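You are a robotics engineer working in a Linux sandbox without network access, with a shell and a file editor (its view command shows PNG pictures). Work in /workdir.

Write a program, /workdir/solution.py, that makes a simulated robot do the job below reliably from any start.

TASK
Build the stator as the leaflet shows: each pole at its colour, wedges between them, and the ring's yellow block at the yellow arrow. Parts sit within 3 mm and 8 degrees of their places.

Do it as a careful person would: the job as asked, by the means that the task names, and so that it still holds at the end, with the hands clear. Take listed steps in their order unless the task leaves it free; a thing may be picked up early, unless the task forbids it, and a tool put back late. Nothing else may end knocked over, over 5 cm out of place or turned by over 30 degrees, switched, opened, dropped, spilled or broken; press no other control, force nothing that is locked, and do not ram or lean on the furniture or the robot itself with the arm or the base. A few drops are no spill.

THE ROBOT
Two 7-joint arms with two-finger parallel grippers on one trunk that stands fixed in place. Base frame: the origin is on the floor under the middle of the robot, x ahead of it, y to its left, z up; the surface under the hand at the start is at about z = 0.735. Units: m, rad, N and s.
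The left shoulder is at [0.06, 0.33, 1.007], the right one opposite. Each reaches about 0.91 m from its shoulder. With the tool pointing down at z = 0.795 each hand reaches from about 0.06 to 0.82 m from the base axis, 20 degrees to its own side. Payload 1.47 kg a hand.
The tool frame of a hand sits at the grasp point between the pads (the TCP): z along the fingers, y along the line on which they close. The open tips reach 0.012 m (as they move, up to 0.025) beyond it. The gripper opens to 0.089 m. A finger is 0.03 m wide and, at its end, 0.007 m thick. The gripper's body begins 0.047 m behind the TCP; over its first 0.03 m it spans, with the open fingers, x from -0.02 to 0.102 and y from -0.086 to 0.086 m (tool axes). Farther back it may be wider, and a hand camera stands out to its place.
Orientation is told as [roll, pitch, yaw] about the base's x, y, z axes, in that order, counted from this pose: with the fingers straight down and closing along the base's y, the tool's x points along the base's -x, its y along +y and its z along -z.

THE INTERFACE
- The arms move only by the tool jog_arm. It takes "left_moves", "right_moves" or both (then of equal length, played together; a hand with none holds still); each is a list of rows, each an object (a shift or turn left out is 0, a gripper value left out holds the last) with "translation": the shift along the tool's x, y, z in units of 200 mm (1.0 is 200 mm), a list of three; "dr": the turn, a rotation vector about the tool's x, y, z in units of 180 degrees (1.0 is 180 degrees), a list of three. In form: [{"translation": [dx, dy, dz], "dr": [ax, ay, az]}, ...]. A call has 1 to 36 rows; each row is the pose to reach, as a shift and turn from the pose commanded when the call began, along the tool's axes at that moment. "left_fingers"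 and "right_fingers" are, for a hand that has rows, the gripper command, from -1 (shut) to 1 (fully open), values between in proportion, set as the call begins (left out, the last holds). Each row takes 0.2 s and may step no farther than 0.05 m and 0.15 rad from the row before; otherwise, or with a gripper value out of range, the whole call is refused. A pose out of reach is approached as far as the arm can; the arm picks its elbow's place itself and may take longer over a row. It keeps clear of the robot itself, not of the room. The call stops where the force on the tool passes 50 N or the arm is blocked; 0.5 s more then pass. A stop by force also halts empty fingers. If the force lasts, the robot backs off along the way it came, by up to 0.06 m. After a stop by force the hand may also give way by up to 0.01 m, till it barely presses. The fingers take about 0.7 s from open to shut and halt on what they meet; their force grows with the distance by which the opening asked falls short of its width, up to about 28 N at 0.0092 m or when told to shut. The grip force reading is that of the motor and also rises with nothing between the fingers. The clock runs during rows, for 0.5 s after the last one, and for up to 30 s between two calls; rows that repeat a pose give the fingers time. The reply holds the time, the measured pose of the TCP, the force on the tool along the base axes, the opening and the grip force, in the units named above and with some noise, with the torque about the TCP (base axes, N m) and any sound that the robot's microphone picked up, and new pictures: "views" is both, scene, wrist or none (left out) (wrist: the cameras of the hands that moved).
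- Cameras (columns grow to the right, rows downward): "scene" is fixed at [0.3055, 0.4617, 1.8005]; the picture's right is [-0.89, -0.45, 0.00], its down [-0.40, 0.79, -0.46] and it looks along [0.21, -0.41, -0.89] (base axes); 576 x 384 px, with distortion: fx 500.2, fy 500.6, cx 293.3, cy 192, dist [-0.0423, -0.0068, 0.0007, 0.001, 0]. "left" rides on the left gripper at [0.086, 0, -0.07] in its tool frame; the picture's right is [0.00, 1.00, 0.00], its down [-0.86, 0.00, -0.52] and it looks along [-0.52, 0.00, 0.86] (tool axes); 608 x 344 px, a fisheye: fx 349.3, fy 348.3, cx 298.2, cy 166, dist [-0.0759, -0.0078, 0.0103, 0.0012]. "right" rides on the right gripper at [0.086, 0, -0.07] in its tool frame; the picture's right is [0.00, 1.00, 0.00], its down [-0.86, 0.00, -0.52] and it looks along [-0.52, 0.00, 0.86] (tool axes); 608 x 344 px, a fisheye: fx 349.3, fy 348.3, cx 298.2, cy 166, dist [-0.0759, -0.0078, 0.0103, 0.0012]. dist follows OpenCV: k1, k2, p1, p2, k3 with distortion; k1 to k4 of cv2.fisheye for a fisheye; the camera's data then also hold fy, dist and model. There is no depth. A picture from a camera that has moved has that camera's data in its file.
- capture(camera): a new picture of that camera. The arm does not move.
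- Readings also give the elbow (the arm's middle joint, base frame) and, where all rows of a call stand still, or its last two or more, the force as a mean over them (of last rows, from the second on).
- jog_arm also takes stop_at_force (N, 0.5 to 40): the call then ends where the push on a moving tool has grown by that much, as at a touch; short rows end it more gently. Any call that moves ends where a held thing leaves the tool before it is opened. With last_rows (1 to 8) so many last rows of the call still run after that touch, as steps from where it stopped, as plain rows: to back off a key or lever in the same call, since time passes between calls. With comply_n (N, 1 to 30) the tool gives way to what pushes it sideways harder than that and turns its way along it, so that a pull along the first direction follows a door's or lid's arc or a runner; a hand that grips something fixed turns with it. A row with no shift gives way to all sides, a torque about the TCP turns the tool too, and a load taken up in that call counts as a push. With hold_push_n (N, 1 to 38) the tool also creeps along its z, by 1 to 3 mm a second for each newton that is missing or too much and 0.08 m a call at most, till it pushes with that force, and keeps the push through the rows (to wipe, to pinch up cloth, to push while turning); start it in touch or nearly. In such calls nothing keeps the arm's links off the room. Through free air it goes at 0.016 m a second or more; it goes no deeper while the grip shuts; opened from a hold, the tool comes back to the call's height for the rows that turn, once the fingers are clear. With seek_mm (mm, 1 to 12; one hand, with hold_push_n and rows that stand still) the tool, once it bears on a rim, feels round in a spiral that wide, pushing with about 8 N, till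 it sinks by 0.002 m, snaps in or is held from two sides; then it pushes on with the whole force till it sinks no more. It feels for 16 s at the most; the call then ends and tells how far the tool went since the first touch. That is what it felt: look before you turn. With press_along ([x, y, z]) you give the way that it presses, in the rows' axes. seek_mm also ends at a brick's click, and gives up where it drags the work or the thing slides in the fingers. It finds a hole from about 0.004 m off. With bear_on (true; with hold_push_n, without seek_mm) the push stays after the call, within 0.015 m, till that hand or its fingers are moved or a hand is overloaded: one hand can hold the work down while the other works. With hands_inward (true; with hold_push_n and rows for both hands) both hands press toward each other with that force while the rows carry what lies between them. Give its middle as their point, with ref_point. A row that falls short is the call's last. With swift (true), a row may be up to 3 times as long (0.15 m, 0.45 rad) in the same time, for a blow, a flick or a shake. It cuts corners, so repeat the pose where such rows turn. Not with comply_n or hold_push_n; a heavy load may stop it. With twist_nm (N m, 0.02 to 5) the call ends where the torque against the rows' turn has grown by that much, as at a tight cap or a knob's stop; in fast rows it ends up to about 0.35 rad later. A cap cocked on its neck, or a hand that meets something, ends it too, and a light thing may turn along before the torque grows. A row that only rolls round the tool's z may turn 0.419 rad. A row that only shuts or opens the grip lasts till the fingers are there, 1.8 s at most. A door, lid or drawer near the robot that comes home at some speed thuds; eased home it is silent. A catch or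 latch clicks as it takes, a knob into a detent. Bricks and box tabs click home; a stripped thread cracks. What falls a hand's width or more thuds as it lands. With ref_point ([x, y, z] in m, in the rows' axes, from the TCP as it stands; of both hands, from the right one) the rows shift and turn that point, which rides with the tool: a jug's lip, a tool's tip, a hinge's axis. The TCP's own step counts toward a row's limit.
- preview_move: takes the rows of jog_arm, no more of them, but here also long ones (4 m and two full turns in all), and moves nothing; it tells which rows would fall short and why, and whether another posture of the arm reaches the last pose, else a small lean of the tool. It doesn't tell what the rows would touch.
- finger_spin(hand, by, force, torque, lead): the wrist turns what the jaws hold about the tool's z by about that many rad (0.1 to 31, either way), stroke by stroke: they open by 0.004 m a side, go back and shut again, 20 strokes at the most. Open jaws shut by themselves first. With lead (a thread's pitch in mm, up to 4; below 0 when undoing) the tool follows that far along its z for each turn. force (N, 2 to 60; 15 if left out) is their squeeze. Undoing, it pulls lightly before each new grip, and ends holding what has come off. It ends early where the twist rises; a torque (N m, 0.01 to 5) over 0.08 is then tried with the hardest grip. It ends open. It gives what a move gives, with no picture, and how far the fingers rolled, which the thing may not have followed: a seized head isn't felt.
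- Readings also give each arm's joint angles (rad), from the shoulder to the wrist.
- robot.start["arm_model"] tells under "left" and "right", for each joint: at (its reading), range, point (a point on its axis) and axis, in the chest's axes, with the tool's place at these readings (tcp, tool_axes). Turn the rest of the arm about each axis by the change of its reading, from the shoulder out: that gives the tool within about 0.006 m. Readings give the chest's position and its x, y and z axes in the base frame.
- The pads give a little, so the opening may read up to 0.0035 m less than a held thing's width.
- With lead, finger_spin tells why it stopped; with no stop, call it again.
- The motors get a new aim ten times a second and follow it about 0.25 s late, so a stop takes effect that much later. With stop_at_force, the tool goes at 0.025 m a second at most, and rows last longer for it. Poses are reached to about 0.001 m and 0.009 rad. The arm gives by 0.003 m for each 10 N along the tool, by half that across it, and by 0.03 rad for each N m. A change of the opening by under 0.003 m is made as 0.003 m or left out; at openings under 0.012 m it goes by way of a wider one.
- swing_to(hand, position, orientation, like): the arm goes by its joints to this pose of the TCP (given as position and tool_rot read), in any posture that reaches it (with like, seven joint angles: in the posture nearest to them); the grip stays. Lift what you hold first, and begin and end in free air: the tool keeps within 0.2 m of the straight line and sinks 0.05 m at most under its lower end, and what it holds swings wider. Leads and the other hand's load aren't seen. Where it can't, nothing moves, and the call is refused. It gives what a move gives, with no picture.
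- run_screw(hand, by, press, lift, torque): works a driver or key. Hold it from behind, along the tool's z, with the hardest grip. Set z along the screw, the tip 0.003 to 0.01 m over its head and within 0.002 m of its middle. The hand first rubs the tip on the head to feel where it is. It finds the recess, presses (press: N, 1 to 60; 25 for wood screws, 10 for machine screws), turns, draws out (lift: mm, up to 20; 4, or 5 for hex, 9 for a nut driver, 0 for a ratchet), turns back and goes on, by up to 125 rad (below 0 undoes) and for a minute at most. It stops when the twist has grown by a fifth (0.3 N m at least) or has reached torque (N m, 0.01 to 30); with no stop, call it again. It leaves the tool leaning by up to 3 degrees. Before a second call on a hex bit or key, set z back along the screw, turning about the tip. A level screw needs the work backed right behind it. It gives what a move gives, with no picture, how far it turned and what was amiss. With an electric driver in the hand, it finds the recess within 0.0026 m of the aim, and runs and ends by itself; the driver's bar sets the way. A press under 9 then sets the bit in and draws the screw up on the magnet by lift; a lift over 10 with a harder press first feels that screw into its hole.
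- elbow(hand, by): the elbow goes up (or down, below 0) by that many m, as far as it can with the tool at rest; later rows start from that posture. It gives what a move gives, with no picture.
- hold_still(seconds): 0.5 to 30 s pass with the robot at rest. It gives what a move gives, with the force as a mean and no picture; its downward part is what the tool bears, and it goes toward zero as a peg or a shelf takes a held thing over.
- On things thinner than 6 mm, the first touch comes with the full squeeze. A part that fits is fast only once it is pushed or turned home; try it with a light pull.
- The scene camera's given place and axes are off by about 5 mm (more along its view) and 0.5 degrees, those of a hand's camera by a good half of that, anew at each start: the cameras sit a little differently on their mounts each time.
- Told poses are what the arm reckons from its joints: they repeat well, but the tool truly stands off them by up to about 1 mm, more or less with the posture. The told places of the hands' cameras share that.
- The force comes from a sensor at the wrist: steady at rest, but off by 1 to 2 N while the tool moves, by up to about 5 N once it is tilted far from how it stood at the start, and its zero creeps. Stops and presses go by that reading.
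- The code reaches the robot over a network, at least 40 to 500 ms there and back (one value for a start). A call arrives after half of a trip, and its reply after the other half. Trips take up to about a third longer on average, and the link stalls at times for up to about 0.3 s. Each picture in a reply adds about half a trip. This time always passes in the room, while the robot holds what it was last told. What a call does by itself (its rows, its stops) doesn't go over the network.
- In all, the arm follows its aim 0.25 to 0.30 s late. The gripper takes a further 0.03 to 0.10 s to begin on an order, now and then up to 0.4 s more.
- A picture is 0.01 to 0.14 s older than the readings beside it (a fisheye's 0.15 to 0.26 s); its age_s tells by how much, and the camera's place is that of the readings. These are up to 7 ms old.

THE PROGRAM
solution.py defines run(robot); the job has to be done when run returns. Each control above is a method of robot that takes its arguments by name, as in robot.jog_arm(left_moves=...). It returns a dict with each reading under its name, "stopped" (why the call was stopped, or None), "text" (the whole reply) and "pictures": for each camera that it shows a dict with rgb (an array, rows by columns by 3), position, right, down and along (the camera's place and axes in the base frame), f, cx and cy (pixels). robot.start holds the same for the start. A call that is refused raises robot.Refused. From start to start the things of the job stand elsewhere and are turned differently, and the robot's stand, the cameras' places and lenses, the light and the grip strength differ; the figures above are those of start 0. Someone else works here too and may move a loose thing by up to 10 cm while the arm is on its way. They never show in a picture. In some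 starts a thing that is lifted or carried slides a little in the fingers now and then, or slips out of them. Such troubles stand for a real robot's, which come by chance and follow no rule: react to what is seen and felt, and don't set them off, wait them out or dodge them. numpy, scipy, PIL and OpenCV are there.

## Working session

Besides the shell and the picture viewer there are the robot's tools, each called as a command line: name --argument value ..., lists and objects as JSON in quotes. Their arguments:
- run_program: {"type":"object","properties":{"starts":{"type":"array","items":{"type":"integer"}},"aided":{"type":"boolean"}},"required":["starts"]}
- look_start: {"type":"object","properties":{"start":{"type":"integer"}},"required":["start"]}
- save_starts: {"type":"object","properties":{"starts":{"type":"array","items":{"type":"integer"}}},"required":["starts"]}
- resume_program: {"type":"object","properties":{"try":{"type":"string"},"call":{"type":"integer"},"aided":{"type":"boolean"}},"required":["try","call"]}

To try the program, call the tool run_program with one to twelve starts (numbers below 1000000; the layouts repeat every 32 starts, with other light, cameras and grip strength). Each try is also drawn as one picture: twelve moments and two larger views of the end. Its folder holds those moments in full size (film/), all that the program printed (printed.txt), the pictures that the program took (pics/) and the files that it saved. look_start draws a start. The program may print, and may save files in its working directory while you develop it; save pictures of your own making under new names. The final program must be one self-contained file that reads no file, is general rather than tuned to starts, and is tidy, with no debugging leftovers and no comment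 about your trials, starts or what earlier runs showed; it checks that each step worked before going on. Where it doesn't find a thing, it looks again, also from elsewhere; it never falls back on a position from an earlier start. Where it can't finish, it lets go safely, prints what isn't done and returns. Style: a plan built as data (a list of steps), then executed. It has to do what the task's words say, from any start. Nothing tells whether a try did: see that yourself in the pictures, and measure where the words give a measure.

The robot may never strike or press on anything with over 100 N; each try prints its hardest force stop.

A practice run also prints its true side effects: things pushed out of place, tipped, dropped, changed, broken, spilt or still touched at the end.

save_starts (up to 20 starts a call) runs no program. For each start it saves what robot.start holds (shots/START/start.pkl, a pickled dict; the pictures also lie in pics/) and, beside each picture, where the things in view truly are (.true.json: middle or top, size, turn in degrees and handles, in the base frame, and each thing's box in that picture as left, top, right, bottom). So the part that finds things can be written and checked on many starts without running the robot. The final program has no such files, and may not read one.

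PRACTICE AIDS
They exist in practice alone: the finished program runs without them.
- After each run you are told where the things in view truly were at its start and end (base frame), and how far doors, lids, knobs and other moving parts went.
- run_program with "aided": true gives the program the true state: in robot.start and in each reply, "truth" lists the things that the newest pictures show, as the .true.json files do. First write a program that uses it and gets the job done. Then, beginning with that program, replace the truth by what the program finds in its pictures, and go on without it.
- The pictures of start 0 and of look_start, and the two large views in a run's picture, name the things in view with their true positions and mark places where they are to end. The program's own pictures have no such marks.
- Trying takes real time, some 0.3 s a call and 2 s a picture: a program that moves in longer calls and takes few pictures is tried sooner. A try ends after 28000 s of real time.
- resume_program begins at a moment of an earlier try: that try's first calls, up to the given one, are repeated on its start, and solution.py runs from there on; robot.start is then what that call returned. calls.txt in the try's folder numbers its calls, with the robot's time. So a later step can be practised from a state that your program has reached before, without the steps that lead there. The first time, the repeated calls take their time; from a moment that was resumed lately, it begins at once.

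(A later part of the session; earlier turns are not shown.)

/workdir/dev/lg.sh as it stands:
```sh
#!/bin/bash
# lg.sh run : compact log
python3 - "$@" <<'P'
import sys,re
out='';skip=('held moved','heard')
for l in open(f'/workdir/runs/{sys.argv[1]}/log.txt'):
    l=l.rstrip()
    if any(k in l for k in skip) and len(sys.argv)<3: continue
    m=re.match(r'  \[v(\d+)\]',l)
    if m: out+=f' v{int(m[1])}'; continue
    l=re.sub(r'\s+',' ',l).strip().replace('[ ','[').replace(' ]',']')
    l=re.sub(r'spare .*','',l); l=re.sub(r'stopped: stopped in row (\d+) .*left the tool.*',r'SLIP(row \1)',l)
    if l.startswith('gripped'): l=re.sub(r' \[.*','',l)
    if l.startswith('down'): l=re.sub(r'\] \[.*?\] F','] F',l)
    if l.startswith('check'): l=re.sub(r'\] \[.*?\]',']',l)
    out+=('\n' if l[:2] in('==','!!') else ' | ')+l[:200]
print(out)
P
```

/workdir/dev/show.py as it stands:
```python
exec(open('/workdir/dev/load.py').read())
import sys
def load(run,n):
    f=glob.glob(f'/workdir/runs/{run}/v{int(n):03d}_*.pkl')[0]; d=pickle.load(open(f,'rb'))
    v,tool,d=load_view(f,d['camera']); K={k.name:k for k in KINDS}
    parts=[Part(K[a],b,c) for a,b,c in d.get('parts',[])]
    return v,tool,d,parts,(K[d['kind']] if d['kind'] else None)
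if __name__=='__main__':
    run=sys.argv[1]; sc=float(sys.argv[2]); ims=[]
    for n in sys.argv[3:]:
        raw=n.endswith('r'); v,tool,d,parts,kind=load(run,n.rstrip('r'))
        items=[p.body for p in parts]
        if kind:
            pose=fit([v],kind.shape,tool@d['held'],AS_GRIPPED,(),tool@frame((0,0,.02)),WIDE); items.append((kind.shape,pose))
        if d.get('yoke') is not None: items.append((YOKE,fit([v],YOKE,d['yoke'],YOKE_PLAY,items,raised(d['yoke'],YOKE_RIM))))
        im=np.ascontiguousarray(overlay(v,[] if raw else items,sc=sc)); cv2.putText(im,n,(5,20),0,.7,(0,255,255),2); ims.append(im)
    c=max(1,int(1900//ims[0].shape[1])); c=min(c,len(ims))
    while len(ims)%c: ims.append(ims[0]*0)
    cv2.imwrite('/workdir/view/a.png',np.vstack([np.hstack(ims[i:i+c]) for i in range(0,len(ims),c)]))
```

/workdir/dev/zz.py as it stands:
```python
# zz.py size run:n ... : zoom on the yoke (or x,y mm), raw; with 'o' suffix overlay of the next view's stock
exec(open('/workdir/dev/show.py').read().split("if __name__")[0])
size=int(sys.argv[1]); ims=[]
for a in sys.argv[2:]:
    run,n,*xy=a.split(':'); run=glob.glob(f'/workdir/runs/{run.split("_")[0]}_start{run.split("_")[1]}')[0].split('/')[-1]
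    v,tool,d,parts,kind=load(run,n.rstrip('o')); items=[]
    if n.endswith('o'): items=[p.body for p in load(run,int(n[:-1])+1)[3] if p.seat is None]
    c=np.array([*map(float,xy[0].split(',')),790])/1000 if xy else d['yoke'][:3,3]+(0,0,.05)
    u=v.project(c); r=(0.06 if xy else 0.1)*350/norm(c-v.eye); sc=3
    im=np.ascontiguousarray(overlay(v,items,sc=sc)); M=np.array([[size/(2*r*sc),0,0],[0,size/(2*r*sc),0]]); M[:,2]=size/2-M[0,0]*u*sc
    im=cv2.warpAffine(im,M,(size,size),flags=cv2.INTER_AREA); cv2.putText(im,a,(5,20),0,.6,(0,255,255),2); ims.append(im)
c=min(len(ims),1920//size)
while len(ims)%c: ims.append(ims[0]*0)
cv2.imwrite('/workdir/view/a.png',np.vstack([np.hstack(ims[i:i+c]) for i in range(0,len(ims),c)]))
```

run_program --starts '[4,5,6,7,8,9,10,11,12,23]'

```text
start 4: the program ran to its end; ended at 2276 s after 1182 calls; force stops 0; side effects: none; picture: runs/014_start4/film.png
truly, at the start (base frame, m): red wound pole middle [0.568, 0.115, 0.784], turned -90.0 degrees; green slot wedge middle [0.537, -0.2, 0.78], turned -90.0 degrees; white wound pole middle [0.657, 0.192, 0.784], turned 0.0 degrees; green slot wedge middle [0.537, -0.262, 0.78], turned -90.0 degrees; blue wound pole middle [0.565, 0.19, 0.784], turned 90.0 degrees; green slot wedge middle [0.537, -0.324, 0.78], turned -90.0 degrees; red wound pole middle [0.748, 0.115, 0.784], turned -90.0 degrees; green slot wedge middle [0.602, -0.2, 0.78], turned -90.0 degrees; white wound pole middle [0.738, 0.2, 0.784], turned 75.0 degrees; green slot wedge middle [0.602, -0.262, 0.78], turned -90.0 degrees; blue wound pole middle [0.675, 0.117, 0.784], turned 162.0 degrees; green slot wedge middle [0.602, -0.324, 0.78], turned -90.0 degrees; connection ring middle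 [0.722, -0.265, 0.767], turned -90.0 degrees; stator yoke middle [0.652, -0.05, 0.775], turned -90.0 degrees; stator kit board middle [0.652, -0.05, 0.757], turned -90.0 degrees
truly, at the end (base frame, m): red wound pole middle [0.611, -0.073, 0.796], turned 121.0 degrees; green slot wedge middle [0.537, -0.2, 0.78], turned -90.0 degrees; white wound pole middle [0.652, -0.001, 0.796], turned 0.0 degrees; green slot wedge middle [0.537, -0.262, 0.78], turned -90.0 degrees; blue wound pole middle [0.565, 0.19, 0.784], turned 90.0 degrees; green slot wedge middle [0.537, -0.324, 0.78], turned -90.0 degrees; red wound pole middle [0.694, -0.025, 0.796], turned -60.0 degrees; green slot wedge middle [0.602, -0.2, 0.78], turned -90.0 degrees; white wound pole middle [0.661, -0.05, 0.775], turned -138.0 degrees; green slot wedge middle [0.602, -0.262, 0.78], turned -90.0 degrees; blue wound pole middle [0.692, 0.168, 0.763], turned 162.0 degrees; green slot wedge middle [0.602, -0.324, 0.78], turned -90.0 degrees; connection ring middle [0.722, -0.265, 0.767], turned -90.0 degrees
seat red pole 2: the red pole slipped out of the fingers
seat white pole 1: the white pole slipped out of the fingers
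seat white pole 2: the white pole slipped out of the fingers
seat white pole 2: the white pole keeps being set down elsewhere
solution.py:1558: RuntimeWarning: invalid value encountered in arccos
  LOG("==", move.part.kind.name, move.hand.side, move.seat, round(move.cost, 1), "lean", np.degrees(np.arccos(-(move.part.pose @ move.grip.tool)[2, 2])), move.part.middle * 1000, "tilt", np.degrees(tilt_of(move.part.pose)), "gripcost", move.grip.cost, "gap", (move.opening - move.grip.width) * 500, "->", move.target[:3, 3] * 1000, round(np.degrees(tilt_of(move.target))))
seat white pole 2: the white pole keeps being set down elsewhere
seat white pole 2: the white pole keeps being set down elsewhere
seat white pole 2: the white pole keeps being set down elsewhere
seat white pole 2: the fingers met something on their way to the white pole
seat white pole 2: the white pole keeps being set down elsewhere
seat white pole 2: the white pole keeps being set down elsewhere
seat white pole 2: the white pole keeps being set down elsewhere
seat white pole 2: the white pole keeps being set down elsewhere
Not done: seat white pole 2, seat blue pole 1, seat blue pole 2, seat wedge 1, seat wedge 2, seat wedge 3, seat wedge 4, seat wedge 5, seat wedge 6, seat ring 1

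start 5: the program ran to its end; ended at 1503 s after 936 calls; force stops 0; side effects: none; picture: runs/014_start5/film.png
truly, at the start (base frame, m): red wound pole middle [0.518, 0.065, 0.784], turned -90.0 degrees; green slot wedge middle [0.487, -0.25, 0.78], turned -90.0 degrees; white wound pole middle [0.607, 0.142, 0.784], turned 0.0 degrees; green slot wedge middle [0.487, -0.312, 0.78], turned -90.0 degrees; blue wound pole middle [0.529, 0.147, 0.784], turned 117.0 degrees; green slot wedge middle [0.487, -0.374, 0.78], turned -90.0 degrees; red wound pole middle [0.694, 0.075, 0.784], turned -100.0 degrees; green slot wedge middle [0.552, -0.25, 0.78], turned -90.0 degrees; white wound pole middle [0.697, 0.142, 0.784], turned 0.0 degrees; green slot wedge middle [0.552, -0.312, 0.78], turned -90.0 degrees; blue wound pole middle [0.605, 0.065, 0.784], turned 90.0 degrees; green slot wedge middle [0.552, -0.374, 0.78], turned -90.0 degrees; connection ring middle [0.672, -0.315, 0.767], turned -90.0 degrees; stator yoke middle [0.602, -0.1, 0.775], turned -90.0 degrees; stator kit board middle [0.602, -0.1, 0.757], turned -90.0 degrees
truly, at the end (base frame, m): red wound pole middle [0.56, -0.124, 0.796], turned 120.0 degrees; green slot wedge middle [0.577, -0.057, 0.792], turned 31.0 degrees; white wound pole middle [0.602, -0.148, 0.796], turned -180.0 degrees; green slot wedge middle [0.576, -0.143, 0.792], turned 150.0 degrees; blue wound pole middle [0.644, -0.124, 0.796], turned -120.0 degrees; green slot wedge middle [0.552, -0.1, 0.792], turned 91.0 degrees; red wound pole middle [0.644, -0.076, 0.796], turned -60.0 degrees; green slot wedge middle [0.652, -0.1, 0.792], turned -90.0 degrees; white wound pole middle [0.602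, -0.051, 0.796], turned 0.0 degrees; green slot wedge middle [0.627, -0.057, 0.792], turned -30.0 degrees; blue wound pole middle [0.56, -0.075, 0.796], turned 60.0 degrees; green slot wedge middle [0.626, -0.143, 0.792], turned -149.0 degrees; connection ring middle [0.601, -0.099, 0.835], turned -90.0 degrees
seat red pole 1: the red pole slipped out of the fingers
seat blue pole 1: the blue pole slipped out of the fingers
seat blue pole 2: the blue pole slipped out of the fingers
seat wedge 3: the wedge slipped out of the fingers
seat wedge 5: the wedge slipped out of the fingers
seat ring 1: the ring slipped out of the fingers
seat ring 1: no ring is to be seen and reached
seat ring 1: no ring is to be seen and reached
seat ring 1: no ring is to be seen and reached
seat ring 1: no ring is to be seen and reached
seat ring 1: no ring is to be seen and reached
seat ring 1: no ring is to be seen and reached
seat ring 1: no ring is to be seen and reached
seat ring 1: no ring is to be seen and reached
seat ring 1: no ring is to be seen and reached
Not done: seat ring 1

start 6: the program ran to its end; ended at 2169 s after 1116 calls; force stops 1, the hardest at 50 N; side effects: none; picture: runs/014_start6/film.png
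truly, at the start (base frame, m): red wound pole middle [0.618, 0.065, 0.784], turned -90.0 degrees; green slot wedge middle [0.587, -0.25, 0.78], turned -90.0 degrees; white wound pole middle [0.707, 0.142, 0.784], turned 0.0 degrees; green slot wedge middle [0.587, -0.312, 0.78], turned -90.0 degrees; blue wound pole middle [0.626, 0.122, 0.784], turned -168.0 degrees; green slot wedge middle [0.587, -0.374, 0.78], turned -90.0 degrees; red wound pole middle [0.808, 0.052, 0.784], turned 137.0 degrees; green slot wedge middle [0.652, -0.25, 0.78], turned -90.0 degrees; white wound pole middle [0.797, 0.142, 0.784], turned 0.0 degrees; green slot wedge middle [0.652, -0.312, 0.78], turned -90.0 degrees; blue wound pole middle [0.723, 0.061, 0.784], turned -167.0 degrees; green slot wedge middle [0.652, -0.374, 0.78], turned -90.0 degrees; connection ring middle [0.772, -0.315, 0.767], turned -90.0 degrees; stator yoke middle [0.702, -0.1, 0.775], turned -90.0 degrees; stator kit board middle [0.702, -0.1, 0.757], turned -90.0 degrees
truly, at the end (base frame, m): red wound pole middle [0.744, -0.076, 0.796], turned -57.0 degrees; green slot wedge middle [0.587, -0.25, 0.78], turned -90.0 degrees; white wound pole middle [0.703, -0.051, 0.796], turned 1.0 degrees; green slot wedge middle [0.587, -0.312, 0.78], turned -90.0 degrees; blue wound pole middle [0.698, -0.091, 0.775], turned 64.0 degrees; green slot wedge middle [0.587, -0.374, 0.78], turned -90.0 degrees; red wound pole middle [0.661, -0.124, 0.796], turned 120.0 degrees; green slot wedge middle [0.652, -0.25, 0.78], turned -90.0 degrees; white wound pole middle [0.702, -0.147, 0.796], turned 180.0 degrees; green slot wedge middle [0.652, -0.312, 0.78], turned -90.0 degrees; blue wound pole middle [0.592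, 0.24, 0.784], turned -120.0 degrees; green slot wedge middle [0.652, -0.374, 0.78], turned -90.0 degrees; connection ring middle [0.772, -0.315, 0.767], turned -90.0 degrees
seat red pole 1: the red pole slipped out of the fingers
seat red pole 2: the red pole slipped out of the fingers
seat white pole 1: the white pole slipped out of the fingers
seat white pole 2: the white pole keeps being set down elsewhere
seat blue pole 1: the blue pole slipped out of the fingers
seat blue pole 1: the blue pole keeps being set down elsewhere
seat blue pole 1: the blue pole keeps being set down elsewhere
seat blue pole 1: the fingers met something on their way to the blue pole
solution.py:1558: RuntimeWarning: invalid value encountered in arccos
  LOG("==", move.part.kind.name, move.hand.side, move.seat, round(move.cost, 1), "lean", np.degrees(np.arccos(-(move.part.pose @ move.grip.tool)[2, 2])), move.part.middle * 1000, "tilt", np.degrees(tilt_of(move.part.pose)), "gripcost", move.grip.cost, "gap", (move.opening - move.grip.width) * 500, "->", move.target[:3, 3] * 1000, round(np.degrees(tilt_of(move.target))))
seat blue pole 1: the blue pole keeps being set down elsewhere
seat blue pole 1: the blue pole keeps being set down elsewhere
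seat blue pole 1: the blue pole keeps being set down elsewhere
seat blue pole 1: the fingers met something on their way to the blue pole
seat blue pole 1: the fingers met something on their way to the blue pole
seat blue pole 1: the blue pole keeps being set down elsewhere
Not done: seat blue pole 1, seat blue pole 2, seat wedge 1, seat wedge 2, seat wedge 3, seat wedge 4, seat wedge 5, seat wedge 6, seat ring 1

start 7: the program ran to its end; ended at 964 s after 474 calls; force stops 0; side effects: none; picture: runs/014_start7/film.png
truly, at the start (base frame, m): red wound pole middle [0.568, 0.265, 0.784], turned -90.0 degrees; green slot wedge middle [0.537, -0.05, 0.78], turned -90.0 degrees; white wound pole middle [0.657, 0.342, 0.784], turned 0.0 degrees; green slot wedge middle [0.537, -0.112, 0.78], turned -90.0 degrees; blue wound pole middle [0.565, 0.34, 0.784], turned 90.0 degrees; green slot wedge middle [0.537, -0.174, 0.78], turned -90.0 degrees; red wound pole middle [0.748, 0.265, 0.784], turned -90.0 degrees; green slot wedge middle [0.602, -0.05, 0.78], turned -90.0 degrees; white wound pole middle [0.76, 0.339, 0.784], turned 27.0 degrees; green slot wedge middle [0.602, -0.112, 0.78], turned -90.0 degrees; blue wound pole middle [0.675, 0.25, 0.784], turned -164.0 degrees; green slot wedge middle [0.602, -0.174, 0.78], turned -90.0 degrees; connection ring middle [0.722, -0.115, 0.767], turned -90.0 degrees; stator yoke middle [0.652, 0.1, 0.775], turned -90.0 degrees; stator kit board middle [0.652, 0.1, 0.757], turned -90.0 degrees
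truly, at the end (base frame, m): red wound pole middle [0.61, 0.076, 0.796], turned 120.0 degrees; green slot wedge middle [0.566, 0.337, 0.755], turned -48.0 degrees; white wound pole middle [0.652, 0.052, 0.796], turned -179.0 degrees; green slot wedge middle [0.603, 0.1, 0.792], turned 90.0 degrees; blue wound pole middle [0.61, 0.124, 0.796], turned 60.0 degrees; green slot wedge middle [0.677, 0.143, 0.792], turned -29.0 degrees; red wound pole middle [0.694, 0.125, 0.796], turned -60.0 degrees; green slot wedge middle [0.677, 0.057, 0.792], turned -150.0 degrees; white wound pole middle [0.652, 0.149, 0.796], turned 0.0 degrees; green slot wedge middle [0.702, 0.101, 0.792], turned -90.0 degrees; blue wound pole middle [0.694, 0.076, 0.796], turned -120.0 degrees; green slot wedge middle [0.627, 0.143, 0.792], turned 30.0 degrees; connection ring middle [0.722, -0.115, 0.767], turned -90.0 degrees
seat blue pole 1: the blue pole slipped out of the fingers
seat wedge 1: the wedge slipped out of the fingers
seat wedge 4: the wedge slipped out of the fingers
seat wedge 4: the wedge hasn't gone home
seat wedge 6: the wedge slipped out of the fingers
seat wedge 6: the wedge slipped out of the fingers
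seat wedge 6: the wedge slipped out of the fingers
seat wedge 6: the wedge slipped out of the fingers
seat wedge 6: the wedge slipped out of the fingers
seat wedge 6: the wedge slipped out of the fingers
seat wedge 6: the wedge slipped out of the fingers
seat wedge 6: the wedge slipped out of the fingers
seat wedge 6: the wedge slipped out of the fingers
seat wedge 6: the wedge slipped out of the fingers
Not done: seat wedge 6, seat ring 1

start 8: the program ran to its end; ended at 2085 s after 997 calls; force stops 0; side effects: none; picture: runs/014_start8/film.png
truly, at the start (base frame, m): red wound pole middle [0.534, 0.178, 0.784], turned -5.0 degrees; green slot wedge middle [0.487, -0.15, 0.78], turned -90.0 degrees; white wound pole middle [0.607, 0.242, 0.784], turned 0.0 degrees; green slot wedge middle [0.487, -0.212, 0.78], turned -90.0 degrees; blue wound pole middle [0.515, 0.24, 0.784], turned 90.0 degrees; green slot wedge middle [0.487, -0.274, 0.78], turned -90.0 degrees; red wound pole middle [0.698, 0.165, 0.784], turned -90.0 degrees; green slot wedge middle [0.552, -0.15, 0.78], turned -90.0 degrees; white wound pole middle [0.681, 0.224, 0.784], turned 46.0 degrees; green slot wedge middle [0.552, -0.212, 0.78], turned -90.0 degrees; blue wound pole middle [0.605, 0.165, 0.784], turned 90.0 degrees; green slot wedge middle [0.552, -0.274, 0.78], turned -90.0 degrees; connection ring middle [0.672, -0.215, 0.767], turned -90.0 degrees; stator yoke middle [0.602, 0.0, 0.775], turned -90.0 degrees; stator kit board middle [0.602, 0.0, 0.757], turned -90.0 degrees
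truly, at the end (base frame, m): red wound pole middle [0.56, -0.024, 0.796], turned 120.0 degrees; green slot wedge middle [0.552, -0.001, 0.792], turned 90.0 degrees; white wound pole middle [0.602, -0.048, 0.796], turned -180.0 degrees; green slot wedge middle [0.652, 0.001, 0.792], turned -90.0 degrees; blue wound pole middle [0.644, -0.024, 0.796], turned -120.0 degrees; green slot wedge middle [0.577, -0.043, 0.792], turned 149.0 degrees; red wound pole middle [0.644, 0.024, 0.796], turned -60.0 degrees; green slot wedge middle [0.627, 0.044, 0.792], turned -32.0 degrees; white wound pole middle [0.602, 0.048, 0.796], turned 0.0 degrees; green slot wedge middle [0.577, 0.043, 0.792], turned 30.0 degrees; blue wound pole middle [0.56, 0.024, 0.797], turned 60.0 degrees; green slot wedge middle [0.627, -0.043, 0.792], turned -150.0 degrees; connection ring middle [0.601, 0.0, 0.835], turned -90.0 degrees
seat red pole 1: the red pole slipped out of the fingers
seat red pole 2: the red pole slipped out of the fingers
seat red pole 2: the red pole slipped out of the fingers
seat red pole 2: the red pole slipped out of the fingers
seat white pole 2: the white pole slipped out of the fingers
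seat blue pole 1: the blue pole slipped out of the fingers
seat blue pole 1: the blue pole slipped out of the fingers
seat blue pole 2: the blue pole slipped out of the fingers
seat wedge 4: the wedge slipped out of the fingers
seat wedge 5: the wedge slipped out of the fingers
seat wedge 6: the wedge slipped out of the fingers
seat ring 1: the ring slipped out of the fingers
seat ring 1: no ring is to be seen and reached
seat ring 1: no ring is to be seen and reached
seat ring 1: no ring is to be seen and reached
seat ring 1: no ring is to be seen and reached
seat ring 1: no ring is to be seen and reached
seat ring 1: no ring is to be seen and reached
seat ring 1: no ring is to be seen and reached
seat ring 1: no ring is to be seen and reached
seat ring 1: no ring is to be seen and reached
Not done: seat ring 1

start 9: the program ran to its end; ended at 760 s after 381 calls; force stops 0; side effects: none; picture: runs/014_start9/film.png
truly, at the start (base frame, m): red wound pole middle [0.578, 0.255, 0.784], turned 65.0 degrees; green slot wedge middle [0.537, -0.05, 0.78], turned -90.0 degrees; white wound pole middle [0.657, 0.342, 0.784], turned 0.0 degrees; green slot wedge middle [0.537, -0.112, 0.78], turned -90.0 degrees; blue wound pole middle [0.565, 0.34, 0.784], turned 90.0 degrees; green slot wedge middle [0.537, -0.174, 0.78], turned -90.0 degrees; red wound pole middle [0.748, 0.265, 0.784], turned -90.0 degrees; green slot wedge middle [0.602, -0.05, 0.78], turned -90.0 degrees; white wound pole middle [0.747, 0.342, 0.784], turned 0.0 degrees; green slot wedge middle [0.602, -0.112, 0.78], turned -90.0 degrees; blue wound pole middle [0.655, 0.265, 0.784], turned 90.0 degrees; green slot wedge middle [0.602, -0.174, 0.78], turned -90.0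 degrees; connection ring middle [0.722, -0.115, 0.767], turned -90.0 degrees; stator yoke middle [0.652, 0.1, 0.775], turned -90.0 degrees; stator kit board middle [0.652, 0.1, 0.757], turned -90.0 degrees
truly, at the end (base frame, m): red wound pole middle [0.61, 0.076, 0.796], turned 120.0 degrees; green slot wedge middle [0.677, 0.057, 0.792], turned -150.0 degrees; white wound pole middle [0.652, 0.052, 0.796], turned 180.0 degrees; green slot wedge middle [0.602, 0.1, 0.792], turned 90.0 degrees; blue wound pole middle [0.694, 0.076, 0.796], turned -120.0 degrees; green slot wedge middle [0.627, 0.143, 0.792], turned 29.0 degrees; red wound pole middle [0.694, 0.124, 0.796], turned -60.0 degrees; green slot wedge middle [0.702, 0.1, 0.792], turned -90.0 degrees; white wound pole middle [0.652, 0.149, 0.796], turned 0.0 degrees; green slot wedge middle [0.627, 0.057, 0.792], turned 149.0 degrees; blue wound pole middle [0.61, 0.124, 0.796], turned 60.0 degrees; green slot wedge middle [0.677, 0.143, 0.792], turned -30.0 degrees; connection ring middle [0.653, 0.1, 0.835], turned -90.0 degrees
seat red pole 1: the red pole slipped out of the fingers
seat white pole 1: the white pole slipped out of the fingers
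seat white pole 2: the white pole slipped out of the fingers
seat blue pole 1: the blue pole slipped out of the fingers
seat wedge 2: the wedge slipped out of the fingers
seat wedge 3: the wedge slipped out of the fingers
seat wedge 5: the wedge slipped out of the fingers
seat ring 1: the ring slipped out of the fingers
The stator is built.

start 10: the program ran to its end; ended at 1595 s after 814 calls; force stops 0; side effects: none; picture: runs/014_start10/film.png
truly, at the start (base frame, m): red wound pole middle [0.518, 0.165, 0.784], turned -90.0 degrees; green slot wedge middle [0.487, -0.15, 0.78], turned -90.0 degrees; white wound pole middle [0.607, 0.242, 0.784], turned 0.0 degrees; green slot wedge middle [0.487, -0.212, 0.78], turned -90.0 degrees; blue wound pole middle [0.523, 0.225, 0.784], turned -149.0 degrees; green slot wedge middle [0.487, -0.274, 0.78], turned -90.0 degrees; red wound pole middle [0.714, 0.178, 0.784], turned 125.0 degrees; green slot wedge middle [0.552, -0.15, 0.78], turned -90.0 degrees; white wound pole middle [0.697, 0.242, 0.784], turned 0.0 degrees; green slot wedge middle [0.552, -0.212, 0.78], turned -90.0 degrees; blue wound pole middle [0.605, 0.165, 0.784], turned 90.0 degrees; green slot wedge middle [0.552, -0.274, 0.78], turned -90.0 degrees; connection ring middle [0.672, -0.215, 0.767], turned -90.0 degrees; stator yoke middle [0.602, 0.0, 0.775], turned -90.0 degrees; stator kit board middle [0.602, 0.0, 0.757], turned -90.0 degrees
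truly, at the end (base frame, m): red wound pole middle [0.644, 0.024, 0.796], turned -60.0 degrees; green slot wedge middle [0.652, 0.001, 0.792], turned 90.0 degrees; white wound pole middle [0.602, 0.049, 0.796], turned 0.0 degrees; green slot wedge middle [0.577, -0.043, 0.792], turned 150.0 degrees; blue wound pole middle [0.56, 0.025, 0.796], turned 60.0 degrees; green slot wedge middle [0.626, -0.042, 0.792], turned -150.0 degrees; red wound pole middle [0.56, -0.024, 0.796], turned 120.0 degrees; green slot wedge middle [0.577, 0.043, 0.792], turned -150.0 degrees; white wound pole middle [0.602, -0.048, 0.796], turned -178.0 degrees; green slot wedge middle [0.627, 0.043, 0.792], turned -30.0 degrees; blue wound pole middle [0.644, -0.023, 0.796], turned -122.0 degrees; green slot wedge middle [0.553, 0.0, 0.792], turned 90.0 degrees; connection ring middle [0.602, 0.001, 0.835], turned -90.0 degrees
seat red pole 1: the red pole slipped out of the fingers
seat white pole 1: the white pole slipped out of the fingers
seat white pole 2: the white pole slipped out of the fingers
seat white pole 2: the white pole slipped out of the fingers
seat blue pole 1: the blue pole slipped out of the fingers
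seat blue pole 1: the blue pole slipped out of the fingers
seat blue pole 2: the blue pole slipped out of the fingers
seat wedge 2: the wedge slipped out of the fingers
seat wedge 3: the wedge slipped out of the fingers
seat wedge 4: the wedge slipped out of the fingers
seat wedge 4: the wedge slipped out of the fingers
seat wedge 5: the wedge slipped out of the fingers
seat wedge 6: the wedge slipped out of the fingers
seat wedge 6: the wedge slipped out of the fingers
seat ring 1: the ring slipped out of the fingers
The stator is built.

start 11: the program ran to its end; ended at 1747 s after 949 calls; force stops 3, the hardest at 50 N; side effects: none; picture: runs/014_start11/film.png
truly, at the start (base frame, m): red wound pole middle [0.568, 0.265, 0.784], turned -90.0 degrees; green slot wedge middle [0.537, -0.05, 0.78], turned -90.0 degrees; white wound pole middle [0.657, 0.342, 0.784], turned 0.0 degrees; green slot wedge middle [0.537, -0.112, 0.78], turned -90.0 degrees; blue wound pole middle [0.565, 0.34, 0.784], turned 90.0 degrees; green slot wedge middle [0.537, -0.174, 0.78], turned -90.0 degrees; red wound pole middle [0.748, 0.265, 0.784], turned -90.0 degrees; green slot wedge middle [0.602, -0.05, 0.78], turned -90.0 degrees; white wound pole middle [0.766, 0.351, 0.784], turned -155.0 degrees; green slot wedge middle [0.602, -0.112, 0.78], turned -90.0 degrees; blue wound pole middle [0.655, 0.265, 0.784], turned 90.0 degrees; green slot wedge middle [0.602, -0.174, 0.78], turned -90.0 degrees; connection ring middle [0.722, -0.115, 0.767], turned -90.0 degrees; stator yoke middle [0.652, 0.1, 0.775], turned -90.0 degrees
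truly, at the end (base frame, m): red wound pole middle [0.61, 0.075, 0.796], turned 120.0 degrees; green slot wedge middle [0.537, -0.05, 0.78], turned -90.0 degrees; white wound pole middle [0.652, 0.148, 0.796], turned -1.0 degrees; green slot wedge middle [0.537, -0.112, 0.78], turned -90.0 degrees; blue wound pole middle [0.565, 0.34, 0.784], turned 90.0 degrees; green slot wedge middle [0.537, -0.174, 0.78], turned -90.0 degrees; red wound pole middle [0.694, 0.124, 0.796], turned -60.0 degrees; green slot wedge middle [0.602, -0.05, 0.78], turned -90.0 degrees; white wound pole middle [0.652, 0.053, 0.796], turned -180.0 degrees; green slot wedge middle [0.602, -0.112, 0.78], turned -90.0 degrees; blue wound pole middle [0.648, 0.103, 0.775], turned 56.0 degrees; green slot wedge middle [0.602, -0.174, 0.78], turned -90.0 degrees; connection ring middle [0.722, -0.115, 0.767], turned -90.0 degrees
seat white pole 1: the white pole slipped out of the fingers
solution.py:1558: RuntimeWarning: invalid value encountered in arccos
  LOG("==", move.part.kind.name, move.hand.side, move.seat, round(move.cost, 1), "lean", np.degrees(np.arccos(-(move.part.pose @ move.grip.tool)[2, 2])), move.part.middle * 1000, "tilt", np.degrees(tilt_of(move.part.pose)), "gripcost", move.grip.cost, "gap", (move.opening - move.grip.width) * 500, "->", move.target[:3, 3] * 1000, round(np.degrees(tilt_of(move.target))))
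seat blue pole 1: the blue pole slipped out of the fingers
seat blue pole 1: the fingers met something on their way to the blue pole
seat blue pole 1: the blue pole keeps being set down elsewhere
seat blue pole 1: the blue pole keeps being set down elsewhere
seat blue pole 1: the blue pole keeps being set down elsewhere
seat blue pole 1: the fingers met something on their way to the blue pole
seat blue pole 1: the fingers met something on their way to the blue pole
seat blue pole 1: the fingers met something on their way to the blue pole
seat blue pole 1: the fingers met something on their way to the blue pole
seat blue pole 1: the blue pole keeps being set down elsewhere
Not done: seat blue pole 1, seat blue pole 2, seat wedge 1, seat wedge 2, seat wedge 3, seat wedge 4, seat wedge 5, seat wedge 6, seat ring 1

start 12: the program ran to its end; ended at 947 s after 503 calls; force stops 0; side effects: none; picture: runs/014_start12/film.png
truly, at the start (base frame, m): red wound pole middle [0.518, 0.165, 0.784], turned -90.0 degrees; green slot wedge middle [0.487, -0.15, 0.78], turned -90.0 degrees; white wound pole middle [0.607, 0.242, 0.784], turned 0.0 degrees; green slot wedge middle [0.487, -0.212, 0.78], turned -90.0 degrees; blue wound pole middle [0.515, 0.24, 0.784], turned 90.0 degrees; green slot wedge middle [0.487, -0.274, 0.78], turned -90.0 degrees; red wound pole middle [0.698, 0.165, 0.784], turned -90.0 degrees; green slot wedge middle [0.552, -0.15, 0.78], turned -90.0 degrees; white wound pole middle [0.703, 0.248, 0.784], turned 50.0 degrees; green slot wedge middle [0.552, -0.212, 0.78], turned -90.0 degrees; blue wound pole middle [0.605, 0.165, 0.784], turned 90.0 degrees; green slot wedge middle [0.552, -0.274, 0.78], turned -90.0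 degrees; connection ring middle [0.672, -0.215, 0.767], turned -90.0 degrees; stator yoke middle [0.602, 0.0, 0.775], turned -90.0 degrees; stator kit board middle [0.602, 0.0, 0.757], turned -90.0 degrees
truly, at the end (base frame, m): red wound pole middle [0.644, 0.024, 0.796], turned -60.0 degrees; green slot wedge middle [0.552, 0.0, 0.792], turned 90.0 degrees; white wound pole middle [0.602, -0.048, 0.796], turned -180.0 degrees; green slot wedge middle [0.652, 0.0, 0.792], turned -90.0 degrees; blue wound pole middle [0.56, 0.024, 0.796], turned 60.0 degrees; green slot wedge middle [0.577, 0.043, 0.792], turned 30.0 degrees; red wound pole middle [0.56, -0.024, 0.796], turned 120.0 degrees; green slot wedge middle [0.627, 0.043, 0.792], turned -30.0 degrees; white wound pole middle [0.602, 0.049, 0.796], turned 0.0 degrees; green slot wedge middle [0.626, -0.042, 0.792], turned -150.0 degrees; blue wound pole middle [0.644, -0.024, 0.796], turned -120.0 degrees; green slot wedge middle [0.577, -0.043, 0.792], turned 150.0 degrees; connection ring middle [0.603, 0.0, 0.835], turned -90.0 degrees
seat red pole 2: the red pole slipped out of the fingers
seat red pole 2: the red pole slipped out of the fingers
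seat blue pole 1: the blue pole slipped out of the fingers
seat wedge 2: the wedge slipped out of the fingers
seat wedge 3: the wedge slipped out of the fingers
seat wedge 5: the wedge slipped out of the fingers
seat wedge 6: the wedge slipped out of the fingers
seat wedge 6: the wedge slipped out of the fingers
seat wedge 6: the wedge slipped out of the fingers
seat wedge 6: the wedge slipped out of the fingers
seat wedge 6: the wedge slipped out of the fingers
seat wedge 6: the wedge slipped out of the fingers
seat wedge 6: the wedge slipped out of the fingers
seat ring 1: the ring slipped out of the fingers
The stator is built.

start 23: the program ran to its end; ended at 1029 s after 459 calls; force stops 0; side effects: none; picture: runs/014_start23/film.png
truly, at the start (base frame, m): red wound pole middle [0.568, 0.065, 0.784], turned -90.0 degrees; green slot wedge middle [0.537, -0.25, 0.78], turned -90.0 degrees; white wound pole middle [0.674, 0.134, 0.784], turned -73.0 degrees; green slot wedge middle [0.537, -0.312, 0.78], turned -90.0 degrees; blue wound pole middle [0.565, 0.14, 0.784], turned 90.0 degrees; green slot wedge middle [0.537, -0.374, 0.78], turned -90.0 degrees; red wound pole middle [0.748, 0.065, 0.784], turned -90.0 degrees; green slot wedge middle [0.602, -0.25, 0.78], turned -90.0 degrees; white wound pole middle [0.747, 0.142, 0.784], turned 0.0 degrees; green slot wedge middle [0.602, -0.312, 0.78], turned -90.0 degrees; blue wound pole middle [0.655, 0.065, 0.784], turned 90.0 degrees; green slot wedge middle [0.602, -0.374, 0.78], turned -90.0 degrees; connection ring middle [0.722, -0.315, 0.767], turned -90.0 degrees; stator yoke middle [0.652, -0.1, 0.775], turned -90.0 degrees; stator kit board middle [0.652, -0.1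, 0.757], turned -90.0 degrees
truly, at the end (base frame, m): red wound pole middle [0.61, -0.124, 0.796], turned 120.0 degrees; green slot wedge middle [0.677, -0.057, 0.792], turned -30.0 degrees; white wound pole middle [0.652, -0.148, 0.796], turned -180.0 degrees; green slot wedge middle [0.677, -0.143, 0.792], turned -149.0 degrees; blue wound pole middle [0.61, -0.076, 0.796], turned 60.0 degrees; green slot wedge middle [0.627, -0.143, 0.792], turned 150.0 degrees; red wound pole middle [0.694, -0.076, 0.796], turned -60.0 degrees; green slot wedge middle [0.702, -0.1, 0.792], turned 90.0 degrees; white wound pole middle [0.652, -0.051, 0.796], turned 0.0 degrees; green slot wedge middle [0.602, -0.1, 0.792], turned 90.0 degrees; blue wound pole middle [0.694, -0.124, 0.796], turned -120.0 degrees; green slot wedge middle [0.628, -0.057, 0.792], turned 31.0 degrees; connection ring middle [0.653, -0.1, 0.835], turned -90.0 degrees
seat red pole 1: the red pole slipped out of the fingers
seat blue pole 1: the blue pole slipped out of the fingers
seat blue pole 2: no blue pole is to be seen and reached
seat blue pole 2: the blue pole slipped out of the fingers
seat wedge 1: the wedge hasn't gone home
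seat wedge 4: the wedge slipped out of the fingers
seat wedge 5: the wedge slipped out of the fingers
seat ring 1: the ring slipped out of the fingers
The stator is built.
```

```bash
cd /workdir && cat > dev/lg2.sh <<'P'
#!/bin/bash
# lg2.sh run from count : short log lines
/workdir/dev/lg.sh $1 | sed -E 's/ \| stock [12] lost \[\] new \[\] missing \[\] [0-9.]+//g; s/ \| planning took [0-9.]+//g; s/missing \[\] //g; s/lost \[\] //g; s/([0-9]\.[0-9])[0-9]/\1/g; s/stopped in row/ST/g' | tail -n +$2 | head -$3 | cut -c1-${4:-420}
P
chmod +x dev/lg2.sh; for s in 4 6 11; do dev/lg.sh 014_start$s | grep -n '^!!' | head -8 | cut -c1-70; done;  dev/lg2.sh 014_start4 12 9
```

```text
4:!! seat red pole 2: the red pole slipped out of the fingers [739.8 1
7:!! seat white pole 1: the white pole slipped out of the fingers [652
12:!! seat white pole 2: the white pole slipped out of the fingers [65
19:!! seat white pole 2: the white pole keeps being set down elsewhere
26:!! seat white pole 2: the white pole keeps being set down elsewhere
33:!! seat white pole 2: the white pole keeps being set down elsewhere
40:!! seat white pole 2: the white pole keeps being set down elsewhere
46:!! seat white pole 2: the fingers met something on their way to the
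3:!! seat red pole 1: the red pole slipped out of the fingers [739.9 -
6:!! seat red pole 2: the red pole slipped out of the fingers [660.4 -
9:!! seat white pole 1: the white pole slipped out of the fingers [710
17:!! seat white pole 2: the white pole keeps being set down elsewhere
20:!! seat blue pole 1: the blue pole slipped out of the fingers [657.
27:!! seat blue pole 1: the blue pole keeps being set down elsewhere [
34:!! seat blue pole 1: the blue pole keeps being set down elsewhere [
36:!! seat blue pole 1: the fingers met something on their way to the 
5:!! seat white pole 1: the white pole slipped out of the fingers [652
12:!! seat blue pole 1: the blue pole slipped out of the fingers [616.
14:!! seat blue pole 1: the fingers met something on their way to the 
21:!! seat blue pole 1: the blue pole keeps being set down elsewhere [
28:!! seat blue pole 1: the blue pole keeps being set down elsewhere [
35:!! seat blue pole 1: the blue pole keeps being set down elsewhere [
39:!! seat blue pole 1: the fingers met something on their way to the 
44:!! seat blue pole 1: the fingers met something on their way to the 
!! seat white pole 2: the white pole slipped out of the fingers [652.3 -90.4 928.4] 322.7 v32 v33 | stock 2 new [('white pole', [662, -48, 777], 90)] 6.7 v34 v35 | sight 0.6
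== white pole right None 0.2 lean 20.0 [662.4 -48.4 776.2] tilt 90.1 gripcost 0.1 gap 0.0 -> [660.2 -70. 776.7] 90 | dragging [-0.5 -0.9 3.7] [-23.1 9.6 0.] | dragged [0.4 -0.5 1.2] None v36 v37 | sight 0.6 v38 v39 | sight 0.6
== white pole right None 0.2 lean 20.0 [662.7 -48.1 775.7] tilt 90.2 gripcost 0.1 gap 0.0 -> [660.5 -69.7 776.3] 90 | dragging [-0.3 -1. 4.2] [-23.1 9.6 0.] | dragged [0.5 -0.7 1.] None v40 v41 | sight 0.6 v42 v43 | sight 0.7
== white pole right None 0.2 lean 20.0 [662.5 -48.2 776.4] tilt 90.2 gripcost 0.1 gap 0.0 -> [660.4 -69.7 777.] 90 | dragging [-0.7 -0.3 4.1] [-23.1 9.6 0.] | dragged [1.6 -2.5 1.1] None v44 v45 | sight 0.7 v46 v47 | sight 0.6
== white pole right None 0.3 lean 20.0 [662.3 -48.3 775.3] tilt 90.4 gripcost 0.1 gap 0.0 -> [660.2 -69.8 776.] 90 | dragging [-0.6 -0.8 3.9] [-23.1 9.6 0.] | dragged [0.3 -0.4 1.1] None v48 v49 | sight 0.6 v50 v51 | sight 0.7
== white pole right None 0.3 lean 0.0 [662.2 -48.4 776.4] tilt 92.9 gripcost 0.0 gap 0.0 -> [660.1 -69.8 778.7] 93 | dragging [-0.8 -0.7 4.3] [-23.1 9.6 0.] | dragged [0.1 -0.2 1.4] None v52 v53 | sight 0.5 v54 v55 | sight 0.7
== white pole right None 0.3 lean 0.0 [662. -47.9 776.1] tilt 92.7 gripcost 0.0 gap 0.0 -> [660.6 -68.9 778.3] 93 | dragging [-1.1 -0.6 4.4] [-23.1 9.6 0.] | dragged [0.1 -0.2 1.1] None v56 v57 | sight 0.6
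!! seat white pole 2: the white pole keeps being set down elsewhere [646.8 -102.4 922.1] 550.2 v58 v59 v60 v61 | sight 0.6
== white pole right None 0.3 lean 0.0 [662.1 -48. 775.9] tilt 92.3 gripcost 0.0 gap 0.0 -> [660.8 -68.9 777.8] 92 | dragging [-0.9 -0.8 3.9] [-23.1 9.6 0.] | dragged [0.6 -0.3 2.] None v62 v63 | sight 0.6 v64 v65 | sight 0.6
```

```bash
cd /workdir && export OMP_NUM_THREADS=1; dev/lg2.sh 014_start6 20 4 330; dev/lg2.sh 014_start11 12 6 400; grep -h -B3 -A2 "50 N\|50\.[0-9] N" runs/014_start11/log.txt runs/014_start6/log.txt | cut -c1-230 | head -30; dev/lg.sh 014_start6 | sed -n 21p | grep -o ' v[0-9]*' | head -3;  dev/lg.sh 014_start11 | sed -n 12p | grep -o ' v[0-9]*' | head -3
```

```text
!! seat blue pole 1: the blue pole slipped out of the fingers [657.5 -74.2 928.2] 549.2 v56 v57 | stock 2 new [('blue pole', [702, -92, 773], 90)] 1.4 v58 v59 | sight 0.6
== blue pole right None 0.2 lean 20.0 [702. -91. 776.1] tilt 89.7 gripcost 0.1 gap 0.0 -> [684.4 -95.9 776.3] 90 | dragging [-0.6 -0.7 2.9] [17.7 -17.7 0.] | dragged [-6.5 1.1 5.3] None v60 v61 | sight 0.7 v62 v63 | sight 0.7
== blue pole right None 0.2 lean 20.0 [701.6 -91.7 775.2] tilt 89.8 gripcost 0.1 gap 0.0 -> [684.6 -95.2 775.5] 90 | dragging [-0.6 -0.4 3.] [17.7 -17.7 0.] | dragged [0.6 0.2 0.] None v64 v65 | sight 0.7 v66 v67 | sight 0.7
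== blue pole right None 0.2 lean 20.0 [701.4 -91.7 775.7] tilt 90.0 gripcost 0.1 gap 0.0 -> [684.3 -95.2 776.1] 90 | dragging [-0.7 -0.3 2.8] [17.7 -17.7 0.] | dragged [0.5 0.4 0.] None v68 v69 | sight 0.7 v70 v71 | sight 0.7
!! seat blue pole 1: the blue pole slipped out of the fingers [616.3 121.4 926.6] 335.6 v33 v34 | stock 2 new [('blue pole', [654, 100, 775], 90)] 2.3 v35 v36 | sight 0.5
== blue pole left None 0.1 lean 0.0 [653.2 99.6 772.6] tilt 89.9 gripcost 0.0 gap 0.0 -> [645.9 112.1 773.] 90
!! seat blue pole 1: the fingers met something on their way to the blue pole [654.3 99.7 816.4] 365.5 v37 v38 v39 v40 | sight 0.6
== blue pole left None 0.1 lean 0.0 [653.7 99.8 775.4] tilt 90.0 gripcost 0.0 gap 0.0 -> [646.4 112.2 775.9] 90 | dragging [-1.3 0.8 4.] [23.1 -9.6 0.] | dragged [0. 0.2 0.3] None v41 v42 | sight 0.6 v43 v44 | sight 0.6
== blue pole left None 0.1 lean 0.0 [653.9 100.1 773.8] tilt 90.1 gripcost 0.0 gap 0.0 -> [641.1 104.3 774.4] 90 | dragging [-1. 0.3 3.8] [17.7 -17.7 0.] | dragged [0.7 1.8 3.7] None v45 v46 | sight 0.6 v47 v48 | sight 0.6
== blue pole left None 0.1 lean 0.0 [654.1 99.4 774.6] tilt 90.2 gripcost 0.0 gap 0.0 -> [646.8 111.9 775.2] 90 | dragging [-2.1 0.6 3.8] [23.1 -9.6 0.] | dragged [-0.3 0.1 0.6] None v49 v50 | sight 0.6 v51 v52 | sight 0.6
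  sight 0.66
== blue pole left None 0.1 lean 0.0 [654.1  99.6 774.7] tilt 90.34 gripcost 0.0 gap 0.0 -> [646.8 112.  775.3] 90
  dragging [-2.   0.5  4.3] [23.1 -9.6  0. ]
  stopped: stopped in row 4 (left hand): the force on the tool passed its limit at 50 N (the readings are from after the stop); the commanded pose is now the measured one 499.4
  dragged [-0.4  0.5  0.7] stopped in row 4 (left hand): the force on the tool passed its limit at 50 N (the readings are from after the stop); the commanded pose is now the measured one
  [v053] t=507.2
  [v054] t=511.5
--
  sight 0.65
== blue pole left None 0.2 lean 20.0 [652.9  99.6 774.1] tilt 90.7 gripcost 0.12 gap 0.0 -> [645.5 111.9 775. ] 91
  dragging [-0.9  0.7  3.9] [23.1 -9.6  0. ]
  stopped: stopped in row 5 (left hand): the force on the tool passed its limit at 50 N (the readings are from after the stop); the commanded pose is now the measured one 767.5
  dragged [0.2 0.3 1.3] stopped in row 5 (left hand): the force on the tool passed its limit at 50 N (the readings are from after the stop); the commanded pose is now the measured one
  [v087] t=775.8
  [v088] t=778.5
--
  sight 0.66
== blue pole left None 0.6 lean nan [651.7 101.1 774.1] tilt 90.74 gripcost 0.0 gap 0.0 -> [643.9 112.7 775. ] 91
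  dragging [-1.4 -0.2  3.7] [23.1 -9.6  0. ]
  stopped: stopped in row 5 (left hand): the force on the tool passed its limit at 50 N (the readings are from after the stop); the commanded pose is now the measured one 1049.1
  dragged [ 0.7 -0.1  1.8] stopped in row 5 (left hand): the force on the tool passed its limit at 50 N (the readings are from after the stop); the commanded pose is now the measured one
  [v123] t=1057.5
  [v124] t=1061.8
--
  sight 0.72
== blue pole right None 2.6 lean 40.0 [699.6 -90.6 775.7] tilt 91.03 gripcost 0.49 gap 0.0 -> [683.4 -92.4 776.8] 91
  dragging [0.  0.1 3.1] [ 17.7 -17.7   0. ]
  stopped: stopped in row 3 (right hand): the force on the tool passed its limit at 50 N (the readings are from after the stop); the commanded pose is now the measured one 1680.9
  dragged [0.5 0.9 0.1] stopped in row 3 (right hand): the force on the tool passed its limit at 50 N (the readings are from after the stop); the commanded pose is now the measured one
  [v188] t=1688.8
 v60
 v61
 v62
 v33
 v34
 v35
```

```bash
cd /workdir && export OMP_NUM_THREADS=1; python3 dev/zz.py 480 014_4:34 014_6:58 014_11:35 014_8:9 ; cp view/a.png view/b.png; dev/lg2.sh 014_start7 1 100 260 | grep -A12 -m1 'wedge 6'; dev/lg2.sh 014_start5 1 100 330 | grep -A1 -m1 'ring 1'
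```

```text
!! seat wedge 6: the wedge slipped out of the fingers [562.1 349.3 869.9] 557.3 v60 v61 | stock 2 new [('wedge', [561, 333, 756], 90)] 2.1 v62 v63 v64 v65 v66 | sight 0.9
== wedge right None 14.3 lean 49.9 [560.8 332.5 754.7] tilt 89.9 gripcost 3.9 gap 6.0 -> [542.2 -112.1 747.5] 0 | gripped 20.4 25.6 | SLIP(row 3)
!! seat wedge 6: the wedge slipped out of the fingers [547.7 322.1 830.6] 610.8 v67 v68 | stock 2 new [('wedge', [562, 333, 755], 90)] 1.9 v69 v70 | sight 0.8
== wedge right None 20.6 lean 50.0 [561.8 332.9 752.5] tilt 90.0 gripcost 7.0 gap 6.0 -> [542.2 -112.1 747.5] 0 | gripped 19.2 22.7 | SLIP(row 3)
!! seat wedge 6: the wedge slipped out of the fingers [554.1 326.3 830.8] 657.5 v71 v72 | stock 2 new [('wedge', [562, 334, 756], 90)] 2.0 v73 v74 | sight 0.8
== wedge right None 15.0 lean 60.0 [562.5 334.1 754.] tilt 90.0 gripcost 4.2 gap 6.0 -> [542.2 -112.1 747.5] 0 | gripped 19.7 25.6 | SLIP(row 3)
!! seat wedge 6: the wedge slipped out of the fingers [547.5 321. 826.] 701.5 v75 v76 | stock 2 new [('wedge', [563, 334, 755], 90)] 2.1 v77 v78 | sight 0.8
== wedge right None 17.0 lean 60.0 [563.7 334.7 754.4] tilt 90.0 gripcost 4.2 gap 6.0 -> [542.2 -112.1 747.5] 0 | gripped 20.4 25.6 | SLIP(row 3)
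!! seat wedge 6: the wedge slipped out of the fingers [549.1 321.2 833.6] 746.2 v79 v80 | stock 2 new [('wedge', [563, 336, 755], 90)] 3.4 v81 v82 | sight 0.9
== wedge right None 17.5 lean 60.0 [563.3 336.2 754.2] tilt 90.0 gripcost 5.5 gap 6.0 -> [542.2 -112.1 747.5] 0 | gripped 18.5 24.6 | SLIP(row 3)
!! seat wedge 6: the wedge slipped out of the fingers [552.9 327.1 828.4] 791.2 v83 v84 | stock 2 new [('wedge', [563, 337, 755], 90)] 3.0 v85 v86 | sight 0.8
== wedge right None 18.3 lean 50.0 [563.9 337.3 754.3] tilt 90.0 gripcost 3.9 gap 6.0 -> [542.2 -112.1 747.5] 0 | gripped 20.4 25.6 | SLIP(row 3)
!! seat wedge 6: the wedge slipped out of the fingers [551.7 326.6 830.5] 834.7 v87 v88 | stock 2 new [('wedge', [564, 338, 755], 90)] 2.6 v89 v90 | sight 0.9
!! seat ring 1: the ring slipped out of the fingers [557.8 -99.9 875.4] 761.5 v86 v87 | stock 2 new [] missing ['ring'] 9.1 v88 | stock 1 new [] missing ['ring'] 0.0 v89 | stock 1 new [] missing ['ring'] 0.0 v90 v91 | stock 2 new [] missing ['ring'] 5.3 v92 v93 | stock 2 new [] missing ['ring'] 0.0 v94 v95 | stock 2 new [] missi
!! seat ring 1: no ring is to be seen and reached [638.1 224.6 911.7] 852.6 v108 v109 | stock 2 new [] missing ['ring'] 0.0 v110 | stock 1 new [] missing ['ring'] 0.0 v111 | stock 1 new [] missing ['ring'] 0.0 v112 v113 | stock 2 new [] missing ['ring'] 4.2 v114 v115 | stock 2 new [] missing ['ring'] 0.0 v116 v117 | stock 2 new 
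```

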